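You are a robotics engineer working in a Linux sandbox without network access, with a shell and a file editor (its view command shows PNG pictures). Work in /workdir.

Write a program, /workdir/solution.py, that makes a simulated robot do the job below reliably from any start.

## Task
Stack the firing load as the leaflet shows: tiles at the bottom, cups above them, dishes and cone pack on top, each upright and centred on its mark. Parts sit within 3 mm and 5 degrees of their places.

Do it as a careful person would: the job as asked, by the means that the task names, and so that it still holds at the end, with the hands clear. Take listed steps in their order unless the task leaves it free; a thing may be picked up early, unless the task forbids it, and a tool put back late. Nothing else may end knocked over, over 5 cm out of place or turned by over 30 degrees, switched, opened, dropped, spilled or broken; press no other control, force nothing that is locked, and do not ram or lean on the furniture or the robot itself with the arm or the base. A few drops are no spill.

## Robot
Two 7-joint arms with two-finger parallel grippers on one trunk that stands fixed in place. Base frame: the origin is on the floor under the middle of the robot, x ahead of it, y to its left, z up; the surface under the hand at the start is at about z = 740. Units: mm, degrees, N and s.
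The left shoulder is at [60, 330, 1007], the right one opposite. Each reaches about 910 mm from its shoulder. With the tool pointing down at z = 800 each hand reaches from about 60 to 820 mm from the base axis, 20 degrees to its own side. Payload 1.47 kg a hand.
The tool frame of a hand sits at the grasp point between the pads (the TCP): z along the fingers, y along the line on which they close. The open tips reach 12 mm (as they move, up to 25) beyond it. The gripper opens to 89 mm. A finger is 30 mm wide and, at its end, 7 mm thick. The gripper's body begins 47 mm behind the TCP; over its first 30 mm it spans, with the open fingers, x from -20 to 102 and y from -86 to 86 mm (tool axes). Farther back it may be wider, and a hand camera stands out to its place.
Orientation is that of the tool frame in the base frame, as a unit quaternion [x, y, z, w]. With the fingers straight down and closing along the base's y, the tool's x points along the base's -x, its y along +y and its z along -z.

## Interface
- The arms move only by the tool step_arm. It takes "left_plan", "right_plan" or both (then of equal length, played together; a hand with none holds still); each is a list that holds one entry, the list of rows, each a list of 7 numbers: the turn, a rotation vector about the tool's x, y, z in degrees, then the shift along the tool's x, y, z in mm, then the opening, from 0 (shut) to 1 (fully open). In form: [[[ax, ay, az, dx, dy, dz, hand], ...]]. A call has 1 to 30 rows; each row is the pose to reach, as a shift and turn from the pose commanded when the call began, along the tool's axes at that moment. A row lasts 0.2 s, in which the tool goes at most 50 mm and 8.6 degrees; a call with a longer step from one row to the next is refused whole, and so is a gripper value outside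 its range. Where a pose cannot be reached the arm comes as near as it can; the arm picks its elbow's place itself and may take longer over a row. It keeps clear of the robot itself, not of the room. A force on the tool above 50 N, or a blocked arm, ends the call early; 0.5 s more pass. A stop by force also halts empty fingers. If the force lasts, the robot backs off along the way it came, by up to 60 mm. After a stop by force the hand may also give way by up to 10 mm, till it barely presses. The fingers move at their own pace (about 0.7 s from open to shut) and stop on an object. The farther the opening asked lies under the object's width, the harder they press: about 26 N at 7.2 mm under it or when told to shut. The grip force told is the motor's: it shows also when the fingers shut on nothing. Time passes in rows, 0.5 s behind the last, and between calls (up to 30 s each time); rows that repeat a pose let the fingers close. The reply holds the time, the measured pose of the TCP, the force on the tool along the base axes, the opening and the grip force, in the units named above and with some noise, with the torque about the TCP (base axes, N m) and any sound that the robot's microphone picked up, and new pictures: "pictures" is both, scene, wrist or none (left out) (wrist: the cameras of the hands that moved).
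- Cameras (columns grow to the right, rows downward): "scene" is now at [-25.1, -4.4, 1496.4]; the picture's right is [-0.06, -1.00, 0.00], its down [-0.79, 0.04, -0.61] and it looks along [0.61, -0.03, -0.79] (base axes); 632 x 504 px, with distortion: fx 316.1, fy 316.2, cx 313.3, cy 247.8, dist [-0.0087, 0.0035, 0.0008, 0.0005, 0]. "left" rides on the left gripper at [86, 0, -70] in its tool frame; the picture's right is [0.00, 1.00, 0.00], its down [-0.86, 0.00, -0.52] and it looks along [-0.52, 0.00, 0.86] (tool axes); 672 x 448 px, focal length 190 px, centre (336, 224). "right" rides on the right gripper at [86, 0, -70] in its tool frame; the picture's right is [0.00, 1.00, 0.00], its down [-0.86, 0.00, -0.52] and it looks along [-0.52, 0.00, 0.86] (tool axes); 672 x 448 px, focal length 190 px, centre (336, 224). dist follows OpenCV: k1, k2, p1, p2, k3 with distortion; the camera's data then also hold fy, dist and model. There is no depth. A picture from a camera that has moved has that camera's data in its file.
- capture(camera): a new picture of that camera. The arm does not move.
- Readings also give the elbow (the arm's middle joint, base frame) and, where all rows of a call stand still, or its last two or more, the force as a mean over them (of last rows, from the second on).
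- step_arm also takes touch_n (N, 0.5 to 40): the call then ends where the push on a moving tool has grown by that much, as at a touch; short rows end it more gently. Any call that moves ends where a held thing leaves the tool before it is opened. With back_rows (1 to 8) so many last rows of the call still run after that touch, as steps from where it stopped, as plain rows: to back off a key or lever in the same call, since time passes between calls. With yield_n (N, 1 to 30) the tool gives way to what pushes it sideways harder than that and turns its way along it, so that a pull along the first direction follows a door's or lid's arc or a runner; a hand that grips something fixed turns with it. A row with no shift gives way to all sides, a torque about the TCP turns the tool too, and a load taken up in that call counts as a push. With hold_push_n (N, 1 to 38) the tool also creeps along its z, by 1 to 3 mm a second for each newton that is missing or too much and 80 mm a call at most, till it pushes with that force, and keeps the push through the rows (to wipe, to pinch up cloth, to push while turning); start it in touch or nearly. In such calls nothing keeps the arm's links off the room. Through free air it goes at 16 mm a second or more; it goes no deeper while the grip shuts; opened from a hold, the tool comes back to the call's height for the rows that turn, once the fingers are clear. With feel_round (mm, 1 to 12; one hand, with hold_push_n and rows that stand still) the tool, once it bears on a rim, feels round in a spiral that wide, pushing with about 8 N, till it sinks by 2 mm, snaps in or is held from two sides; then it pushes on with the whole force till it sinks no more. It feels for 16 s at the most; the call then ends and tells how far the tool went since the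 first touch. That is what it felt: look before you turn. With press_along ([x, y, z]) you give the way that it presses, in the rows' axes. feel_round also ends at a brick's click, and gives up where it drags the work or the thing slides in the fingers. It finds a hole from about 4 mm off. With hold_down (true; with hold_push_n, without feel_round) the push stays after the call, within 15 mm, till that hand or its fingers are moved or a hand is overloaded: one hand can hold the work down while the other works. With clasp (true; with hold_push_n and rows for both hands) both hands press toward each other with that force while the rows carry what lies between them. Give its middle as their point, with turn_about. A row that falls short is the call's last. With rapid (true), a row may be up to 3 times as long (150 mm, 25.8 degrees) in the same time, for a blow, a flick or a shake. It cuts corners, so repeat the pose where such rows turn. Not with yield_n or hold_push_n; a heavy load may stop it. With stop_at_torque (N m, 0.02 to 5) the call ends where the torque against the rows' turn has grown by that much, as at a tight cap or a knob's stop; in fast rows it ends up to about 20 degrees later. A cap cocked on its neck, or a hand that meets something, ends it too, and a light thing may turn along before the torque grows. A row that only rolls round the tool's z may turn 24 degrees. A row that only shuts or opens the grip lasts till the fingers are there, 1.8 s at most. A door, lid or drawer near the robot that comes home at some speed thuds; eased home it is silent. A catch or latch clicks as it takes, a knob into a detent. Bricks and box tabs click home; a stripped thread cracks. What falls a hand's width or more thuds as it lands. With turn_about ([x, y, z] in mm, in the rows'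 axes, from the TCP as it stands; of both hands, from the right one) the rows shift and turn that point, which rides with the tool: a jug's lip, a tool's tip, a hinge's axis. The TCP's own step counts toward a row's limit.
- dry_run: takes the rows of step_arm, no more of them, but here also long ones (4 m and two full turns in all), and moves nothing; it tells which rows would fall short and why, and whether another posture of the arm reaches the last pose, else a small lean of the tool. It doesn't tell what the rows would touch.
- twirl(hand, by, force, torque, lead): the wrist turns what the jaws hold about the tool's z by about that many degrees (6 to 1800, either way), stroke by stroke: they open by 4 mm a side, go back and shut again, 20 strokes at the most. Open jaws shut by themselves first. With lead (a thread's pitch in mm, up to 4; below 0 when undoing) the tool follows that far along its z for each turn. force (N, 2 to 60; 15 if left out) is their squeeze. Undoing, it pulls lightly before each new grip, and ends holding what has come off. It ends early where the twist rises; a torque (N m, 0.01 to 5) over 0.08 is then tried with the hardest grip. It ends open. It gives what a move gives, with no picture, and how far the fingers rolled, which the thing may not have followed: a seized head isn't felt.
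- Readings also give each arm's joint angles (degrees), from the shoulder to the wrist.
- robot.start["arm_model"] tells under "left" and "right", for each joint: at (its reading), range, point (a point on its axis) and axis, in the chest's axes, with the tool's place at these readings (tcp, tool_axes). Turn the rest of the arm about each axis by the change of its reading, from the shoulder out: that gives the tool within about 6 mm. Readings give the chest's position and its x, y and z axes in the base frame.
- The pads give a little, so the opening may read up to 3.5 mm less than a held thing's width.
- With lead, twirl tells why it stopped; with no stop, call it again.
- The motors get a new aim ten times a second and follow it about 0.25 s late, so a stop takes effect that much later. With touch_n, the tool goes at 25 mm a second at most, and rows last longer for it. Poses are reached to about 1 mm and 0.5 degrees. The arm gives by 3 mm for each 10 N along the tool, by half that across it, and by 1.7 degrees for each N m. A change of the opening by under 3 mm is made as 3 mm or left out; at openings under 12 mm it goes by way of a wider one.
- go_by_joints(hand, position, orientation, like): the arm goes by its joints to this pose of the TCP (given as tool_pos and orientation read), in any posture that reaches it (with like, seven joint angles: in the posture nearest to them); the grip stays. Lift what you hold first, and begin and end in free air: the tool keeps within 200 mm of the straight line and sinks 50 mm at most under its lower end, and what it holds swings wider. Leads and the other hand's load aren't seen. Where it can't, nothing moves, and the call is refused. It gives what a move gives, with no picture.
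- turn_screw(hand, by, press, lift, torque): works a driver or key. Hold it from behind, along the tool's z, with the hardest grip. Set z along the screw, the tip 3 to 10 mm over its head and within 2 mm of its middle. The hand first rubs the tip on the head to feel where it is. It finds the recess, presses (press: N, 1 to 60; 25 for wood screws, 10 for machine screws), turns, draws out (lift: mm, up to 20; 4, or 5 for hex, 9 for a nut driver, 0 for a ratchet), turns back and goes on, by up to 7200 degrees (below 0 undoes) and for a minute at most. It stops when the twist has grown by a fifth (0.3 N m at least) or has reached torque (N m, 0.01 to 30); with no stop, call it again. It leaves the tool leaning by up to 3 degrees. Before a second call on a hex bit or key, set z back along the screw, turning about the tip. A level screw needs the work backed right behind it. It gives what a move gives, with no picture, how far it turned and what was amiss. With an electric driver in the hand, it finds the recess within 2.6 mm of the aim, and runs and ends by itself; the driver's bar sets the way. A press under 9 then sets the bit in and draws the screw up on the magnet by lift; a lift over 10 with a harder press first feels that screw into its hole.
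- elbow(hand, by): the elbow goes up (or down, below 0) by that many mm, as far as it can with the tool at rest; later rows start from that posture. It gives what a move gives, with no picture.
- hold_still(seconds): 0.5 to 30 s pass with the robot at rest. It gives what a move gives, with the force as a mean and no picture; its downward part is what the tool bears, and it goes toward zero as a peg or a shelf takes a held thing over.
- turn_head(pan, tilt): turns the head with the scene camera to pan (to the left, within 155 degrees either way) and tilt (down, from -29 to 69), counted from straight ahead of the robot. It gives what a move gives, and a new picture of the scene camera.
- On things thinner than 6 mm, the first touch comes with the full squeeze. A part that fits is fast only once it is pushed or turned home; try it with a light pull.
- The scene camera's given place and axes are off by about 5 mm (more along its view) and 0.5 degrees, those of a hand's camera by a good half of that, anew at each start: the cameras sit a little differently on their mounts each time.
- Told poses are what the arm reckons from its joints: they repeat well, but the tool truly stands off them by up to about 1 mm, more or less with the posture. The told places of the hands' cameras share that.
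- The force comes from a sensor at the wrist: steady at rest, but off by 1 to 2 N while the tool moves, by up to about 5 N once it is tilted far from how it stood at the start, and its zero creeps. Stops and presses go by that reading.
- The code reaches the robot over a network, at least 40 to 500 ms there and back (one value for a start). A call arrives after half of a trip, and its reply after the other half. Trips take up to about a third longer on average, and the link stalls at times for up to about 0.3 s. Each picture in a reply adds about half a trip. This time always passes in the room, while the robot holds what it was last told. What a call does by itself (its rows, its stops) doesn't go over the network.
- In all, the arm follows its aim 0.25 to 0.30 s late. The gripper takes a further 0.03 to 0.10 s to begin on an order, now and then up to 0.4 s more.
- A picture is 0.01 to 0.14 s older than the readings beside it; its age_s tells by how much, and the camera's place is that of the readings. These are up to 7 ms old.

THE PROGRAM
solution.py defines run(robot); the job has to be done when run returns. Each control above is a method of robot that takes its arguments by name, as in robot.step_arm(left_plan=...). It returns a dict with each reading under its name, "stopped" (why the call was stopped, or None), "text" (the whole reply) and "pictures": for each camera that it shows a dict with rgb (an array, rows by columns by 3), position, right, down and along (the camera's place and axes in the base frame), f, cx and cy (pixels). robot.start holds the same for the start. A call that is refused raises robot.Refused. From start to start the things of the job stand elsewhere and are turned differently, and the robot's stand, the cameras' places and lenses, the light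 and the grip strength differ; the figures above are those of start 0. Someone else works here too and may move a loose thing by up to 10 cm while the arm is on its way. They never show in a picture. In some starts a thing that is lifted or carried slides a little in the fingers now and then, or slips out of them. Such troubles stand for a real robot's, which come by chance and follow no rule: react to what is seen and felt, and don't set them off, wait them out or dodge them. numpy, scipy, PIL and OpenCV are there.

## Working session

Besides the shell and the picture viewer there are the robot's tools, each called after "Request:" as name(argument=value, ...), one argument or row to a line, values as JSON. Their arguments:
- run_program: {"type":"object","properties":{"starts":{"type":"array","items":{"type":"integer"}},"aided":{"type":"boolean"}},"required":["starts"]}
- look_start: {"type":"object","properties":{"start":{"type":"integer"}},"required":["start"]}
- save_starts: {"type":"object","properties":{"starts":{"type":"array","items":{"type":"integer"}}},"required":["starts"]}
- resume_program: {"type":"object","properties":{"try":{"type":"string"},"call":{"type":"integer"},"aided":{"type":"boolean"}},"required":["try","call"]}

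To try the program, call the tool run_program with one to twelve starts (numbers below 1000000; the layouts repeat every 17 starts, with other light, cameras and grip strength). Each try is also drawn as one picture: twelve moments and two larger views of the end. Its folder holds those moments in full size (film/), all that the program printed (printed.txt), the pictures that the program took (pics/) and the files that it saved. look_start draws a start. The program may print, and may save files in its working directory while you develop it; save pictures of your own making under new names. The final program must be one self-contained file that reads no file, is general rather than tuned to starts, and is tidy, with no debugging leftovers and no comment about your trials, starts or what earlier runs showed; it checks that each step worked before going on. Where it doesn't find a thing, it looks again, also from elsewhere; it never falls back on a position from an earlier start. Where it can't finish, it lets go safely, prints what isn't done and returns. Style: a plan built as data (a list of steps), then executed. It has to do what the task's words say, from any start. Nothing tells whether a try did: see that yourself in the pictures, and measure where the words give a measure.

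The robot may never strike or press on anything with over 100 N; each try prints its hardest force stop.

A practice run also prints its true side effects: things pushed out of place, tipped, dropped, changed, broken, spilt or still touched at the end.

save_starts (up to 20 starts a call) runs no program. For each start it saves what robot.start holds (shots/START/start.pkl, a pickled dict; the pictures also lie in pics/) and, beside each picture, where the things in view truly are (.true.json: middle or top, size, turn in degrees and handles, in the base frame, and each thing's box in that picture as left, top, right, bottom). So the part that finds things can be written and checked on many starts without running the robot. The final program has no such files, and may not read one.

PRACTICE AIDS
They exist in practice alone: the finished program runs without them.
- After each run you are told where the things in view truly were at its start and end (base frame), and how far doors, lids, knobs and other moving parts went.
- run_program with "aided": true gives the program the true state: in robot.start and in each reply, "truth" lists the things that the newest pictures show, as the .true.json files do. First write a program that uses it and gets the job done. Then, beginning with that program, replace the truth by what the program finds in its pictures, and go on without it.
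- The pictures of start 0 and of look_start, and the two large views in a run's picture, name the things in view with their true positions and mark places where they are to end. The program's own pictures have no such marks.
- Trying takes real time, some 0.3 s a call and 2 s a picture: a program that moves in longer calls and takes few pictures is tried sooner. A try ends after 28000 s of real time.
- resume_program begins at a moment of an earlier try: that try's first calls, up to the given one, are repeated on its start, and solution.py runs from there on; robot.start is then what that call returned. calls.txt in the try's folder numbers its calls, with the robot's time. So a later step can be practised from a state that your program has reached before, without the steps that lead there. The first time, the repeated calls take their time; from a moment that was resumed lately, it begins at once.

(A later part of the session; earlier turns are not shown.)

```bash
cd /workdir; ls; ls dev src; wc -l src/*.py; cp -r src dev/src_v3; free -m
```

```text
dev
pics
runs
shots
solution.py
src
start0
dev:
a.png
acc.py
b.png
base.py
bias.py
body.py
build.py
bulk01.png
bulk02.png
bulk03.png
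bulk04.png
bulk05.png
bulk06.png
bulk07.png
bulk08.png
bulk09.png
bulk10.png
bulk11.png
bulk12.png
bulk13.png
bulk14.png
bulk15.png
bulk16.png
c.png
cases.py
col.py
core.py
cp.py
crop.py
d0.txt
d1.txt
dbg.py
det.py
dev
dry.py
drymove.py
ed.py
ex1.py
ex2.py
ex3.py
ex4.py
ex5.py
ex6.py
ex7.py
g.py
holds.py
ik.py
inh2.py
inhand.py
k0.pkl
last_solution.py
lay.py
meas.py
meas2.py
meas3.py
meas4.py
mem.py
mont.py
moves.py
o1.py
o2.py
o3.py
ortho0.py
placed.py
potshape.py
pres.py
raw.py
rel.py
runs
show.py
snaps.py
src_v1
src_v2
stock.py
surveys.py
table01.pkl
table02.pkl
table03.pkl
table04.pkl
table05.pkl
table06.pkl
table07.pkl
table08.pkl
table09.pkl
table10.pkl
table11.pkl
table12.pkl
table13.pkl
table14.pkl
table15.pkl
table16.pkl
tables.py
tagp.py
util.py

src:
10_parts.py
20_fit.py
30_hand.py
40_find.py
50_plan.py
60_job.py
  468 src/10_parts.py
  256 src/20_fit.py
  201 src/30_hand.py
  198 src/40_find.py
  209 src/50_plan.py
  497 src/60_job.py
 1829 total
               total        used        free      shared  buff/cache   available
Mem:            3984         312        3719          13         153        3672
Swap:              0           0           0
```

```bash
cd /workdir; cat src/10_parts.py src/20_fit.py
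```

```text
"""Stacks the kiln firing load as the leaflet shows it.

The parts are found with the cameras and measured by fitting their known outlines to the
pictures.  The job is a list of steps (see PLAN); each is carried out by looking, gripping,
carrying, setting down by touch and looking again.  Lengths are in mm, angles in degrees.
"""
from collections import Counter
from dataclasses import dataclass, replace
from functools import lru_cache
from itertools import product, takewhile

import cv2
import numpy as np
from scipy.ndimage import gaussian_filter1d, maximum_filter1d
from scipy.spatial.transform import Rotation

# ------------------------------------------------------------------------------------------
# Poses: 4 x 4 matrices
# ------------------------------------------------------------------------------------------

UP = np.array([0.0, 0.0, 1.0])


def pose(position=(0, 0, 0), rotation=None):
    matrix = np.eye(4)
    matrix[:3, 3] = position
    if rotation is not None:
        matrix[:3, :3] = rotation
    return matrix


def turn(vector):
    return Rotation.from_rotvec(vector, degrees=True).as_matrix()


def turn_between(start, end):
    """The turn from one pose to another, as a rotation vector in the axes of the first."""
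    return Rotation.from_matrix(start[:3, :3].T @ end[:3, :3]).as_rotvec(degrees=True)


def upright(x, y, z, yaw=0.0):
    return pose((x, y, z), turn(yaw * UP))


def shifted(frame, by):
    return pose(by) @ frame


def nudged(frame, twist):
    """The pose after a shift and a turn about its own origin, both along the outer axes."""
    return pose(frame[:3, 3] + twist[:3], turn(twist[3:]) @ frame[:3, :3])


def apply(frame, points):
    return np.asarray(points, float) @ frame[:3, :3].T + frame[:3, 3]


def inverse(frame):
    return pose(-frame[:3, :3].T @ frame[:3, 3], frame[:3, :3].T)


def yaw_of(frame):
    return float(np.degrees(np.arctan2(frame[1, 0] - frame[0, 1], frame[0, 0] + frame[1, 1])))


def tilt_of(frame):
    return float(np.degrees(np.arccos(np.clip(frame[2, 2], -1, 1))))


def wrap(angle, period=360.0):
    return (angle + period / 2) % period - period / 2


def unit(vectors):
    return vectors / np.maximum(np.linalg.norm(vectors, axis=-1, keepdims=True), 1e-9)


def gap(a, b):
    """The level distance between two poses."""
    return float(np.linalg.norm(a[:2, 3] - b[:2, 3]))


# ------------------------------------------------------------------------------------------
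# The parts of the kit.  A part's origin is the middle of its underside.
# ------------------------------------------------------------------------------------------

RINGS = ((-59.0, 0.0), (59.0, 0.0))
RECTANGLE = (0.0, 53.0)
PEGS = ((-78.0, 54.0), (78.0, 54.0), (0.0, -54.0))
PEG_HEIGHT = 6.0
SPIGOT_HEIGHT = 16.0
PEG_RADIUS = 4.5

# Mixes of red, green and blue in which an edge stands out.
CHANNELS = {
    "light": (0.3, 0.5, 0.2),
    "green": (0.0, 0.6, 0.4),
    "warm": (1.5, 0.0, -1.5),
    "teal": (-1.0, 0.5, 0.5),
    "yellow": (0.5, 0.5, -1.0),
    "pink": (0.9, -1.5, 0.6),
    "brick": (0.6, -0.5, -0.65),
}

# Colours, as ranges of warmth, greenness and lightness: logarithms, against the bare table's.
COLOURS = {
    "table": ((-0.07, 0.07), (-0.035, 0.035), (-0.8, 0.25)),
    "clay": ((0.12, 0.43), (-0.02, 0.06), (-0.8, 0.7)),
    "white": ((-0.04, 0.18), (-0.05, 0.04), (0.3, 9.0)),
    "teal": ((-9.0, -0.07), (0.0, 9.0), (-9.0, 9.0)),
    "yellow": ((0.34, 9.0), (0.055, 9.0), (-9.0, 9.0)),
    "brick": ((0.36, 0.8), (-0.12, 0.0), (-0.9, 0.2)),
    "pink": ((0.05, 0.6), (-9.0, -0.06), (-0.6, 9.0)),
    "green": ((-9.0, 0.5), (0.03, 9.0), (-9.0, 9.0)),
}
COLOUR_BLUR = (0.02, 0.008, 0.05)


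@dataclass(frozen=True)
class Solid:
    """An upright cylinder (half_y is None) or box in a part's axes."""
    half_x: float
    half_y: float
    low: float
    high: float

    @property
    def narrow(self):
        return self.half_y or self.half_x

    def corners(self, grow=0.0):
        levels = (self.low, self.high + grow)
        if self.half_y is None:
            return np.vstack([ring(self.half_x + grow, z) for z in levels])
        x, y = self.half_x + grow, self.half_y + grow
        return np.vstack([area((-x, x), (-y, y), z) for z in levels])

    def distance(self, points):
        """How far points are from the solid; below zero inside it."""
        if self.half_y is None:
            side = np.hypot(points[..., 0], points[..., 1]) - self.half_x
        else:
            out_x, out_y = np.abs(points[..., 0]) - self.half_x, np.abs(points[..., 1]) - self.half_y
            side = np.hypot(np.maximum(out_x, 0), np.maximum(out_y, 0)) + np.minimum(np.maximum(out_x, out_y), 0)
        end = np.maximum(points[..., 2] - self.high, self.low - points[..., 2])
        return np.hypot(np.maximum(side, 0), np.maximum(end, 0)) + np.minimum(np.maximum(side, end), 0)

    def hides(self, points, eye, grow=0.0):
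        """Which of the points the solid hides from the eye."""
        ray = eye - points
        ray = np.where(np.abs(ray) < 1e-6, 1e-6, ray)
        slabs = [(2, self.low - grow, self.high + grow)]
        enter, leave = np.zeros(len(points)), np.ones(len(points))
        if self.half_y is None:
            a = (ray[:, :2] ** 2).sum(1)
            b = (ray[:, :2] * points[:, :2]).sum(1)
            c = (points[:, :2] ** 2).sum(1) - (self.half_x + grow) ** 2
            root = np.sqrt(np.maximum(b * b - a * c, 0))
            enter, leave = np.maximum(enter, (-b - root) / a), np.minimum(leave, (-b + root) / a)
        else:
            slabs += [(0, -self.half_x - grow, self.half_x + grow), (1, -self.half_y - grow, self.half_y + grow)]
        for axis, low, high in slabs:
            one, two = (low - points[:, axis]) / ray[:, axis], (high - points[:, axis]) / ray[:, axis]
            enter, leave = np.maximum(enter, np.minimum(one, two)), np.minimum(leave, np.maximum(one, two))
        return enter < leave


@dataclass
class Edge:
    """Points on an outline, with the way along it and the way across it to its outer side.

    Each cue is a channel and how it changes there: 'falls' or 'rises' going outward, 'line'
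    for a thin dark stroke, 'any' where the background decides.
    """
    points: np.ndarray
    along: np.ndarray
    outward: np.ndarray
    cues: tuple

    def only(self, keep):
        return Edge(self.points[keep], self.along[keep], self.outward[keep], self.cues)


@dataclass
class Patch:
    """Level points in a part's axes that show a colour; with a weight below zero, that don't."""
    colour: str
    weight: float
    points: np.ndarray


def area(xs, ys, z):
    return np.stack(np.meshgrid(xs, ys, [z]), -1).reshape(-1, 3).astype(float)


def section(xs, zs):
    """Points that are level when the part lies on its side."""
    return np.stack(np.meshgrid(xs, [0.0], zs), -1).reshape(-1, 3).astype(float)


def ring(radius, z, count=20):
    return radius * spokes(count) + z * UP


def spokes(count):
    angles = (np.arange(count) + 0.5) * 2 * np.pi / count
    return np.column_stack([np.cos(angles), np.sin(angles), np.zeros(count)])


def circle(centre, radius, count, *cues):
    outward = spokes(count)
    return Edge(np.asarray(centre, float) + radius * outward, np.cross(UP, outward), outward, cues)


def polygon(corners, z, spacing, *cues, trim=3.0):
    """The sides of a level polygon whose corners are given anticlockwise."""
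    points, along = [], []
    corners = np.column_stack([corners, np.full(len(corners), z)])
    for start, end in zip(corners, np.roll(corners, -1, axis=0)):
        length = np.linalg.norm(end - start)
        for step in np.linspace(trim, length - trim, max(2, int(length / spacing))):
            along.append((end - start) / length)
            points.append(start + step * along[-1])
    return Edge(np.array(points), np.array(along), np.cross(along, UP), cues)


def rectangle(centre, half_x, half_y, z, spacing, *cues):
    corners = np.array([(1, 1), (-1, 1), (-1, -1), (1, -1)]) * (half_x, half_y) + centre
    return polygon(corners, z, spacing, *cues)


def facing(edge, eye):
    return ((eye - edge.points) * edge.outward).sum(1) > 0


def brim(radius, z, side, eye, count, *cues):
    """Where the top (side 1) or the foot (side -1) of a cylinder shows against the background."""
    edge = circle((0, 0, z), radius, count, *cues)
    return edge.only(facing(edge, eye) != ((eye[2] - z) * side > 0))


def box_outline(halves, rounding, eye, spacing, *cues):
    """The edges of a standing box with rounded edges that show against the background."""
    points, along, outward = [], [], []
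    core = np.array(halves) - rounding
    for axis in range(3):
        way, one, two = np.roll(np.eye(3), -axis, axis=0)
        for faces in ((one, two), (one, -two), (-one, two), (-one, -two)):
            centre = halves[2] * UP + sum(faces) * core
            if np.prod(np.array(faces) @ (eye - centre)) < 0:
                out = unit(np.cross(way, eye - centre))
                out *= np.sign(out @ sum(faces))
                steps = np.linspace(-core[axis], core[axis], int(2 * core[axis] / spacing) + 1)
                points += [centre + rounding * out + step * way for step in steps]
                along += [way] * len(steps)
                outward += [out] * len(steps)
    return Edge(np.array(points), np.array(along), np.array(outward), cues)


def flanks(radius, low, high, eye, count, *cues):
    """The two lines along which the side of a cylinder turns out of sight."""
    distance = np.hypot(eye[0], eye[1])
    angles = np.arctan2(eye[1], eye[0]) + np.array([-1, 1]) * np.arccos(min(radius / max(distance, 1e-6), 1))
    outward = np.repeat(np.column_stack([np.cos(angles), np.sin(angles), (0, 0)]), count, axis=0)
    points = radius * outward + np.outer(np.tile(np.linspace(low, high, count), 2), UP)
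    edge = Edge(points, np.tile(UP, (2 * count, 1)), outward, cues)
    return edge.only(np.full(2 * count, distance > 1.3 * radius))


class Kind:
    """A sort of part: its solids, colours and outlines, and how it is gripped."""
    name = ""
    solids = ()
    patches = {}          # by the roll about its x axis at which it rests: 0 upright, 90 or 270 on its side
    symmetry = 360.0      # the turn after which it looks the same; 0 for a round part
    grip_turns = ()       # yaws of the hand against the part's; any for a round part
    tip_height = 2.0      # of the fingertips over its underside when gripped
    room = 9.0            # between each open finger and the part
    max_lean = 30.0
    engages = 0.0         # how far what it is put on sticks into it

    @property
    def height(self):
        return self.solids[-1].high

    @property
    def overlap(self):
        """How far it can slide down before it leaves the fingers."""
        return self.solids[0].high - self.tip_height

    @property
    def lead(self):
        """From how high it is lowered slowly."""
        return max(self.overlap, 18.0)

    def corners(self):
        return np.vstack([solid.corners() for solid in self.solids])

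    def width(self, yaw):
        """Across the part, for a hand at that yaw against it."""
        return 2 * (self.solids[0].half_x if abs(wrap(yaw, 180.0)) > 45 else self.solids[0].narrow)

    def rest(self, roll):
        """Its pose when it rests on a level plane at that roll, with its body over the origin."""
        frame = pose(rotation=turn((roll, 0, 0)))
        middle = apply(frame, self.solids[0].high / 2 * UP)
        return shifted(frame, (0.0, -middle[1], -apply(frame, self.corners())[:, 2].min()))

    def edges(self, eye):
        raise NotImplementedError


class Shelf(Kind):
    grip_turns, tip_height, room, max_lean, engages = (0.0, 180.0), 2.0, 7.0, 20.0, SPIGOT_HEIGHT

    def __init__(self, name, half_x, half_y, thickness, slotted):
        self.name = name
        self.solids = (Solid(half_x, half_y, 0.0, thickness),)
        slots = area((-12, -4, 4, 12), (-24.5, 24.5), thickness / 2 if slotted else thickness)
        self.patches = {0: (
            Patch("white", 0.2, area((-78, -59, -40, 40, 59, 78), (-16, 0, 16), thickness)),
            Patch("white", 0.15, area((-20, -10, 0, 10, 20), (49, 57), thickness)),
            Patch("clay", 0.15, area((-22, -14, 14, 22), (-49, -57), thickness)),
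            Patch("clay", 0.2, area((-90, -62, -44, 44, 62, 90), (-64, -44, 44, 64), thickness)),
            Patch("table" if slotted else "clay", 0.15, slots),
            Patch("clay" if slotted else "table", -0.3, slots),
            Patch("table", 0.15, rectangle((0, 0), half_x + 9, half_y + 9, thickness, 15.0).points))}
        self.marks = [circle((*centre, thickness), 27.3, 48, ("green", "line")) for centre in RINGS]
        self.marks.append(rectangle(RECTANGLE, 27.9, 11.4, thickness, 4.0, ("green", "line")))
        self.marks.append(rectangle((0, 0), half_x - 0.3, half_y - 0.3, thickness, 8.0, ("light", "falls")))
        if slotted:
            self.marks += [rectangle((0, y), 23.0, 12.4, thickness, 5.0, ("light", "rises")) for y in (-24.5, 24.5)]

    def width(self, yaw):
        """Across the bar between the slots."""
        return 24.0

    def edges(self, eye):
        return self.marks


class Prop(Kind):
    symmetry, engages = 0.0, PEG_HEIGHT

    def __init__(self, name, shoulder):
        self.name, self.shoulder = name, shoulder
        self.solids = (Solid(12.0, None, 0.0, shoulder), Solid(PEG_RADIUS, None, shoulder, shoulder + SPIGOT_HEIGHT))
        self.tip_height = max(4.0, shoulder - 36.0)
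        levels = (4.0, shoulder / 2, shoulder - 2.0)
        self.patches = {
            0: ([Patch("clay", weight, ring(7.0, z, 8)) for z, weight in zip(levels, (0.4, 0.3, 0.6))]
                + [Patch("clay", -0.35, ring(21.0, z)) for z in levels]
                + [Patch("clay", -0.3, ring(7.0, shoulder + 28.0, 8))]),
            90: ([Patch("clay", 0.35, section((-6, 0, 6), (z - 1.0, z + 1.0))) for z in levels]
                 + [Patch("clay", 0.3, section((0,), (shoulder + 7.0, shoulder + 11.0))),
                    Patch("clay", -0.5, section((-21, 21), levels)),
                    Patch("clay", -0.3, section((-11, 11), (shoulder + 11.0,))),
                    Patch("clay", -0.5, section((-6, 0, 6), (-9.0, shoulder + 24.0)))])}

    def edges(self, eye):
        body, spigot = self.solids
        hue, shade = ("warm", "falls"), ("light", "any")
        shoulder = circle((0, 0, body.high - 0.3), body.half_x - 0.3, 28, shade)
        return [brim(body.half_x, 0.2, -1, eye, 28, hue, shade),
                brim(body.half_x, body.high - 0.3, 1, eye, 28, hue, shade),
                shoulder.only(np.full(28, eye[2] > body.high)),
                brim(spigot.half_x - 1.1, spigot.high - 0.3, 1, eye, 14, shade),
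                flanks(body.half_x, 2.0, body.high - 1.5, eye, int(body.high / 3), hue, shade),
                flanks(spigot.half_x, spigot.low + 2.0, spigot.high - 2.5, eye, 5, shade)]


class Pot(Kind):
< truncated lines 373-421 >
    lying = (Patch("brick", 0.8, section(np.linspace(-20, 20, 9), (3, 9))),
             Patch("brick", -0.4, section((-32, 32), (3, 9))),
             Patch("brick", -0.4, section(np.linspace(-20, 20, 9), (-8, 24))), *cones)
    patches = {0: (Patch("brick", 0.8, area(np.linspace(-20, 20, 9), (-5, 5), 6.0)),
                   Patch("brick", -0.8, rectangle((0, 0), 32.0, 17.0, 6.0, 6.0).points), *cones),
               90: lying, 270: lying}

    def edges(self, eye):
        return [box_outline((24.0, 9.0, 5.9), 3.2, eye, 2.2, ("brick", "falls"))]


BASE = Shelf("bottom shelf", 100.0, 75.0, 14.0, slotted=False)
SHELF = Shelf("slotted shelf", 95.0, 70.0, 10.0, slotted=True)
SHORT_PROP = Prop("short prop", 26.0)
TALL_PROP = Prop("tall prop", 56.0)
CUP = Pot("cup", 23.0, 44.0, "teal", 9.0)
DISH = Pot("dish", 27.0, 20.0, "yellow", 3.0)
TILE = Tile()
CONES = ConePack()
KIT = {BASE: 1, SHELF: 2, SHORT_PROP: 3, TALL_PROP: 3, TILE: 2, CUP: 2, DISH: 2, CONES: 1}


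@dataclass(eq=False)
class Thing:
    """A part and where it is believed to be."""
    kind: Kind
    pose: np.ndarray

    @property
    def roll(self):
        """How it rests: 0 upright, 90 or 270 on its side, 180 upside down."""
        return round(np.degrees(np.arctan2(self.pose[2, 1], self.pose[2, 2])) / 90) % 4 * 90

    @property
    def middle(self):
        return apply(self.pose, self.kind.solids[0].high / 2 * UP)

    @property
    def top(self):
        return float(apply(self.pose, self.kind.corners())[:, 2].max())

    def bears(self, other):
        """Whether the other thing is over this one."""
        x, y, z = apply(inverse(self.pose), other.middle)
        return z > self.kind.height and self.kind.solids[0].distance(np.array([x, y, 0.0])) < 8.0


# ------------------------------------------------------------------------------------------
# Pictures, and fitting a part's outlines to them
# ------------------------------------------------------------------------------------------

SLIDE = np.eye(6)[[0, 1]]
SLIDE_AND_TURN = np.eye(6)[[0, 1, 5]]
LEVEL = np.eye(6)[[0, 1, 5, 2]]
FREE = np.eye(6)
PROFILE_STEP = 0.5


class Picture:
    """A picture with its camera.  `mount` is shared by all pictures of one camera: the shift
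    and turn, in the camera's axes, by which it truly stands off its told pose."""

    def __init__(self, data, mount, hand=None, blockers=()):
        self.rgb = np.asarray(data["rgb"], np.uint8)[..., :3]
        self.focal = np.array([data["f"], data.get("fy", data["f"])], float)
        self.centre = np.array([data["cx"], data["cy"]], float)
        self.lens = np.array([[self.focal[0], 0, self.centre[0]], [0, self.focal[1], self.centre[1]], [0, 0, 1]])
        if data.get("dist") is not None:
            self.rgb = cv2.undistort(self.rgb, self.lens, np.asarray(data["dist"], float))
        left, _, right = np.linalg.svd(np.column_stack([data["right"], data["down"], data["along"]]))
        self.told = pose(data["position"], left @ right)
        self.mount, self.hand, self.blockers = mount, hand, blockers
        self.height, self.width = self.rgb.shape[:2]
        self.cache = {}

    @property
    def camera(self):
        return self.told @ pose(self.mount[:3], turn(self.mount[3:]))

    @property
    def eye(self):
        return self.camera[:3, 3]

    def project(self, points):
        local = apply(inverse(self.camera), points)
        return local[..., :2] / np.maximum(local[..., 2:], 1e-3) * self.focal + self.centre

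    def ground(self, pixels, z):
        """Where the rays through the pixels meet a level plane."""
        flat = (np.asarray(pixels, float) - self.centre) / self.focal
        rays = np.concatenate([flat, np.ones(flat.shape[:-1] + (1,))], -1) @ self.camera[:3, :3].T
        return self.eye + rays * (z - self.eye[2]) / np.minimum(rays[..., 2:], -1e-3)

    def blank(self, image, corners):
        """Sets to zero the pixels on which a convex body with these corners shows."""
        if apply(inverse(self.camera), corners)[:, 2].min() > 5.0:
            cv2.fillConvexPoly(image, cv2.convexHull(np.round(self.project(corners)).astype(np.int32)), 0)

    def channel(self, name):
        if name not in self.cache:
            image = self.rgb.astype(np.float32) @ np.array(CHANNELS[name], np.float32)
            if name == "brick":     # without the shelf's thin red lines
                image = cv2.morphologyEx(blur(image, 0.5), cv2.MORPH_OPEN, np.ones((5, 5)))
            self.cache[name] = image
        return self.cache[name]

    def sees(self, points, others=(), margin=3.0):
        """Which points are in the picture and hidden neither by the hand nor by other things."""
        pixels = self.project(points)
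        seen = (pixels > margin).all(1) & (pixels < (self.width - margin, self.height - margin)).all(1)
        screens = list(self.blockers) + [(t.pose, solid) for t in others for solid in t.kind.solids]
        eye = self.eye
        for frame, solid in screens:
            back = inverse(frame)
            seen &= ~solid.hides(apply(back, points), apply(back, eye), -0.3)
        return seen


def sample(image, pixels):
    pixels = np.asarray(pixels, np.float32)
    return cv2.remap(image, pixels[..., 0], pixels[..., 1], cv2.INTER_LINEAR, borderMode=cv2.BORDER_REPLICATE)


class Trace:
    """The visible outline points of a part in one picture, and how much the picture looks like
    the edge in question at each offset across the outline."""

    def __init__(self, picture, kind, frame, others, span):
        self.picture = picture
        eye = apply(inverse(frame), picture.eye)
        edges = [e for e in kind.edges(eye) if len(e.points)]
        local = np.vstack([e.points for e in edges])
        group = np.concatenate([np.full(len(e.points), i) for i, e in enumerate(edges)])
        points = apply(frame, local)
        along = np.vstack([e.along for e in edges]) @ frame[:3, :3].T
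        outward = np.vstack([e.outward for e in edges]) @ frame[:3, :3].T
        seen = picture.sees(points + 0.8 * outward * (1, 1, 0) + 0.5 * UP, others)
        for solid in kind.solids if len(kind.solids) > 1 else ():
            seen &= ~solid.hides(local, eye, -1.5)
        self.total = len(local)
        self.local, points, group = local[seen], points[seen], group[seen]
        self.pixels = picture.project(points)
        tangent = unit(picture.project(points + 0.1 * along[seen]) - self.pixels)
        self.normal = tangent[:, ::-1] * (1, -1)
        away = ((picture.project(points + 0.1 * outward[seen]) - self.pixels) * self.normal).sum(1)
        self.normal *= np.where(away < 0, -1.0, 1.0)[:, None]
        half = int(np.ceil(span / PROFILE_STEP)) + 6
        offsets = np.arange(-half, half + 1) * PROFILE_STEP
        response = np.zeros((len(points), len(offsets)))
        for index, edge in enumerate(edges):
            rows = group == index
            if rows.any():
                line = self.pixels[rows, None] + offsets[:, None] * self.normal[rows, None]
                lines = [line + side * tangent[rows, None] for side in (-1, 0, 1)]
                response[rows] = np.max([self.respond(sum(sample(picture.channel(channel), l) for l in lines) / 3, style)
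                                         for channel, style in edge.cues], axis=0)
        self.offsets, self.response = offsets[5:-5], response[:, 5:-5]

    @staticmethod
    def respond(profile, style):
        if style == "line":
            return 6.0 * gaussian_filter1d(profile, 2.0, order=2)
        slope = 2.0 * gaussian_filter1d(profile, 1.6, order=1)
        return {"rises": slope, "falls": -slope, "any": np.abs(slope)}[style]

    def across(self, frame):
        """How far the outline points lie across the traced outline when the part has that pose."""
        return ((self.picture.project(apply(frame, self.local)) - self.pixels) * self.normal).sum(1)

    def slopes(self, frame, twists):
        return np.column_stack([(self.across(nudged(frame, 0.01 * t)) - self.across(frame)) / 0.01 for t in twists])

    def peaks(self, within):
        """Offset and weight of the best edge near each point."""
        response = self.response
        summit = np.zeros_like(response, bool)
        summit[:, 1:-1] = (response[:, 1:-1] >= response[:, :-2]) & (response[:, 1:-1] > response[:, 2:])
        merit = np.where(summit, np.sqrt(np.maximum(response, 0)), 0) * np.exp(-0.5 * (self.offsets / within) ** 2)
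        best = np.clip(merit.argmax(1), 1, len(self.offsets) - 2)
        rows = np.arange(len(best))
        before, top, after = (response[rows, best + i] for i in (-1, 0, 1))
        fine = np.clip(0.5 * (before - after) / np.minimum(before - 2 * top + after, -1e-6), -1, 1)
        return self.offsets[best] + PROFILE_STEP * fine, np.where(summit[rows, best], edge_weight(top), 0.0)


def edge_weight(response):
    strength = np.maximum(response, 0) ** 2
    return strength / (strength + 3.0 ** 2)


@dataclass
class Fit:
    pose: np.ndarray
    match: float      # the share of the visible outline that lies on an edge in the pictures
    seen: float       # how many whole outlines' worth was visible

    def good(self, match=0.5, seen=0.3):
        return self.match >= match and self.seen >= seen


def search(kind, frame, pictures, twists, spans, others=()):
    """The pose, on a grid along the twists, at which the outlines meet the most edges."""
    axes = [np.linspace(-span, span, 2 * min(int(np.ceil(span / 0.7)), 14 if len(spans) < 3 else 9) + 1)
            for span in spans]
    grid = np.stack(np.meshgrid(*axes, indexing="ij"), -1).reshape(-1, len(axes))
    score = -0.5 * ((grid / spans) ** 2).sum(1)
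    for picture in pictures:
        scale = picture.focal[0] / np.linalg.norm(picture.eye - frame[:3, 3])
        trace = Trace(picture, kind, frame, others, 2.5 * scale * max(spans) + 2)
        if len(trace.local):
            merit = maximum_filter1d(np.log1p(np.maximum(trace.response, 0) ** 2 / 9.0), 2, axis=1)
            moves = (trace.slopes(frame, twists) @ grid.T - trace.offsets[0]) / PROFILE_STEP
            columns = np.clip(np.ceil(moves), 0, len(trace.offsets) - 1).astype(int)
            score += np.take_along_axis(merit, columns, 1).sum(0)
    return nudged(frame, grid[score.argmax()] @ twists)


def fit(kind, frame, pictures, twists=None, spans=None, others=(), stiffness=0.02):
    """Moves a part along the given twists till its outlines lie on the pictures' edges.
    With spans, it first searches that far along each of the leading twists."""
    if twists is None:
        twists = SLIDE_AND_TURN if kind.symmetry else SLIDE
    if spans is not None:
        spans = np.array(spans[:len(twists)], float)
        frame = search(kind, frame, pictures, twists[:len(spans)], spans, others)
    moved = np.zeros(len(twists))
    for within in (2.0, 1.5, 1.0, 1.0):
        traces = [Trace(picture, kind, frame, others, 3.0) for picture in pictures]
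        seen = sum(len(t.local) / t.total for t in traces)
        traces = [t for t in traces if len(t.local)]
        if not traces:
            return Fit(frame, 0.0, 0.0)
        offsets, weights = (np.concatenate(part) for part in zip(*(t.peaks(within) for t in traces)))
        slopes = np.vstack([t.slopes(frame, twists) for t in traces])
        step = robust_step(slopes, offsets, weights, within / 2, np.ones(len(twists)) * stiffness, moved)
        frame, moved = nudged(frame, step @ twists), moved + step
    match = np.mean((np.abs(offsets - slopes @ step) < 0.9) * np.minimum(2 * weights, 1))
    return Fit(frame, float(match), seen)


def robust_step(slopes, offsets, weights, scale, stiffness, moved):
    """Least squares that discounts outliers, with a spring on each unknown."""
    step = np.zeros(slopes.shape[1])
    for _ in range(5):
        trust = weights / (1 + ((offsets - slopes @ step) / scale) ** 2)
        step = np.linalg.solve(slopes.T @ (trust[:, None] * slopes) + np.diag(stiffness),
                               slopes.T @ (trust * offsets) - stiffness * moved)
    return step


def calibrate(pictures, shelves, table_z):
    """Finds how the cameras truly sit on the hands, and the table's height, from the shelves as
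    seen in many poses.  Moves the mounts and the shelves, and returns the height."""
    mounts = list({id(p.mount): p.mount for p in pictures}.values())
    first_shelf, first_picture = 1 + 6 * len(mounts), 1 + 6 * len(mounts) + 3 * len(shelves)
    spread = [0.7] + [4.0, 4.0, 4.0, 0.5, 0.5, 0.5] * len(mounts) + [20.0] * 3 * len(shelves) + [0.3] * 3 * len(pictures)
    stiffness = 0.6 / np.square(spread)
    moved = np.zeros(len(spread))
    for span, within in ((10.0, None), (6.0, None), (4.0, 2.0), (3.0, 1.5), (3.0, 1.0), (3.0, 1.0)):
        rows, offsets, weights = [], [], []
        for p, picture in enumerate(pictures):
            m = next(i for i, mount in enumerate(mounts) if mount is picture.mount)
            for s, shelf in enumerate(shelves):
                others = [other for other in shelves if other is not shelf]
                frame = shelf.pose
                if within is None:
                    alone = fit(shelf.kind, frame, [picture], LEVEL, (span, span, 2.0), others)
                    if not alone.good(0.6, 0.4):
                        continue
                    frame = alone.pose
                trace = Trace(picture, shelf.kind, frame, others, 4.0)
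                if len(trace.local) < 0.3 * trace.total:
                    continue
                offset, weight = trace.peaks(within or 1.0)
                if np.mean((np.abs(offset) < 2.0) * weight) < 0.35:
                    continue
                here = trace.across(shelf.pose)
                slopes = trace.slopes(shelf.pose, FREE)
                row = np.zeros((len(offset), len(spread)))
                row[:, 0] = slopes[:, 2]
                for i in range(6):
                    picture.mount[i] += 0.01
                    row[:, 1 + 6 * m + i] = (trace.across(shelf.pose) - here) / 0.01
                    picture.mount[i] -= 0.01
                row[:, first_shelf + 3 * s:first_shelf + 3 * s + 3] = slopes[:, [0, 1, 5]]
                row[:, first_picture + 3 * p:first_picture + 3 * p + 3] = slopes[:, :3]
                rows.append(row)
                offsets.append(offset - here)
                weights.append(weight)
        if not rows:
            break
        step = robust_step(np.vstack(rows), np.concatenate(offsets), np.concatenate(weights),
                           (within or 6.0) / 2, stiffness, moved)
        moved[:first_picture] += step[:first_picture]
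        table_z += step[0]
        for m, mount in enumerate(mounts):
            mount += step[1 + 6 * m:7 + 6 * m]
        for s, shelf in enumerate(shelves):
            shelf.pose = nudged(shelf.pose, [*step[first_shelf + 3 * s:first_shelf + 3 * s + 3], step[0]] @ LEVEL)
    note("calibrated", table_z, *mounts, len(rows), step[first_picture:].std())  # DBG
    return table_z
```

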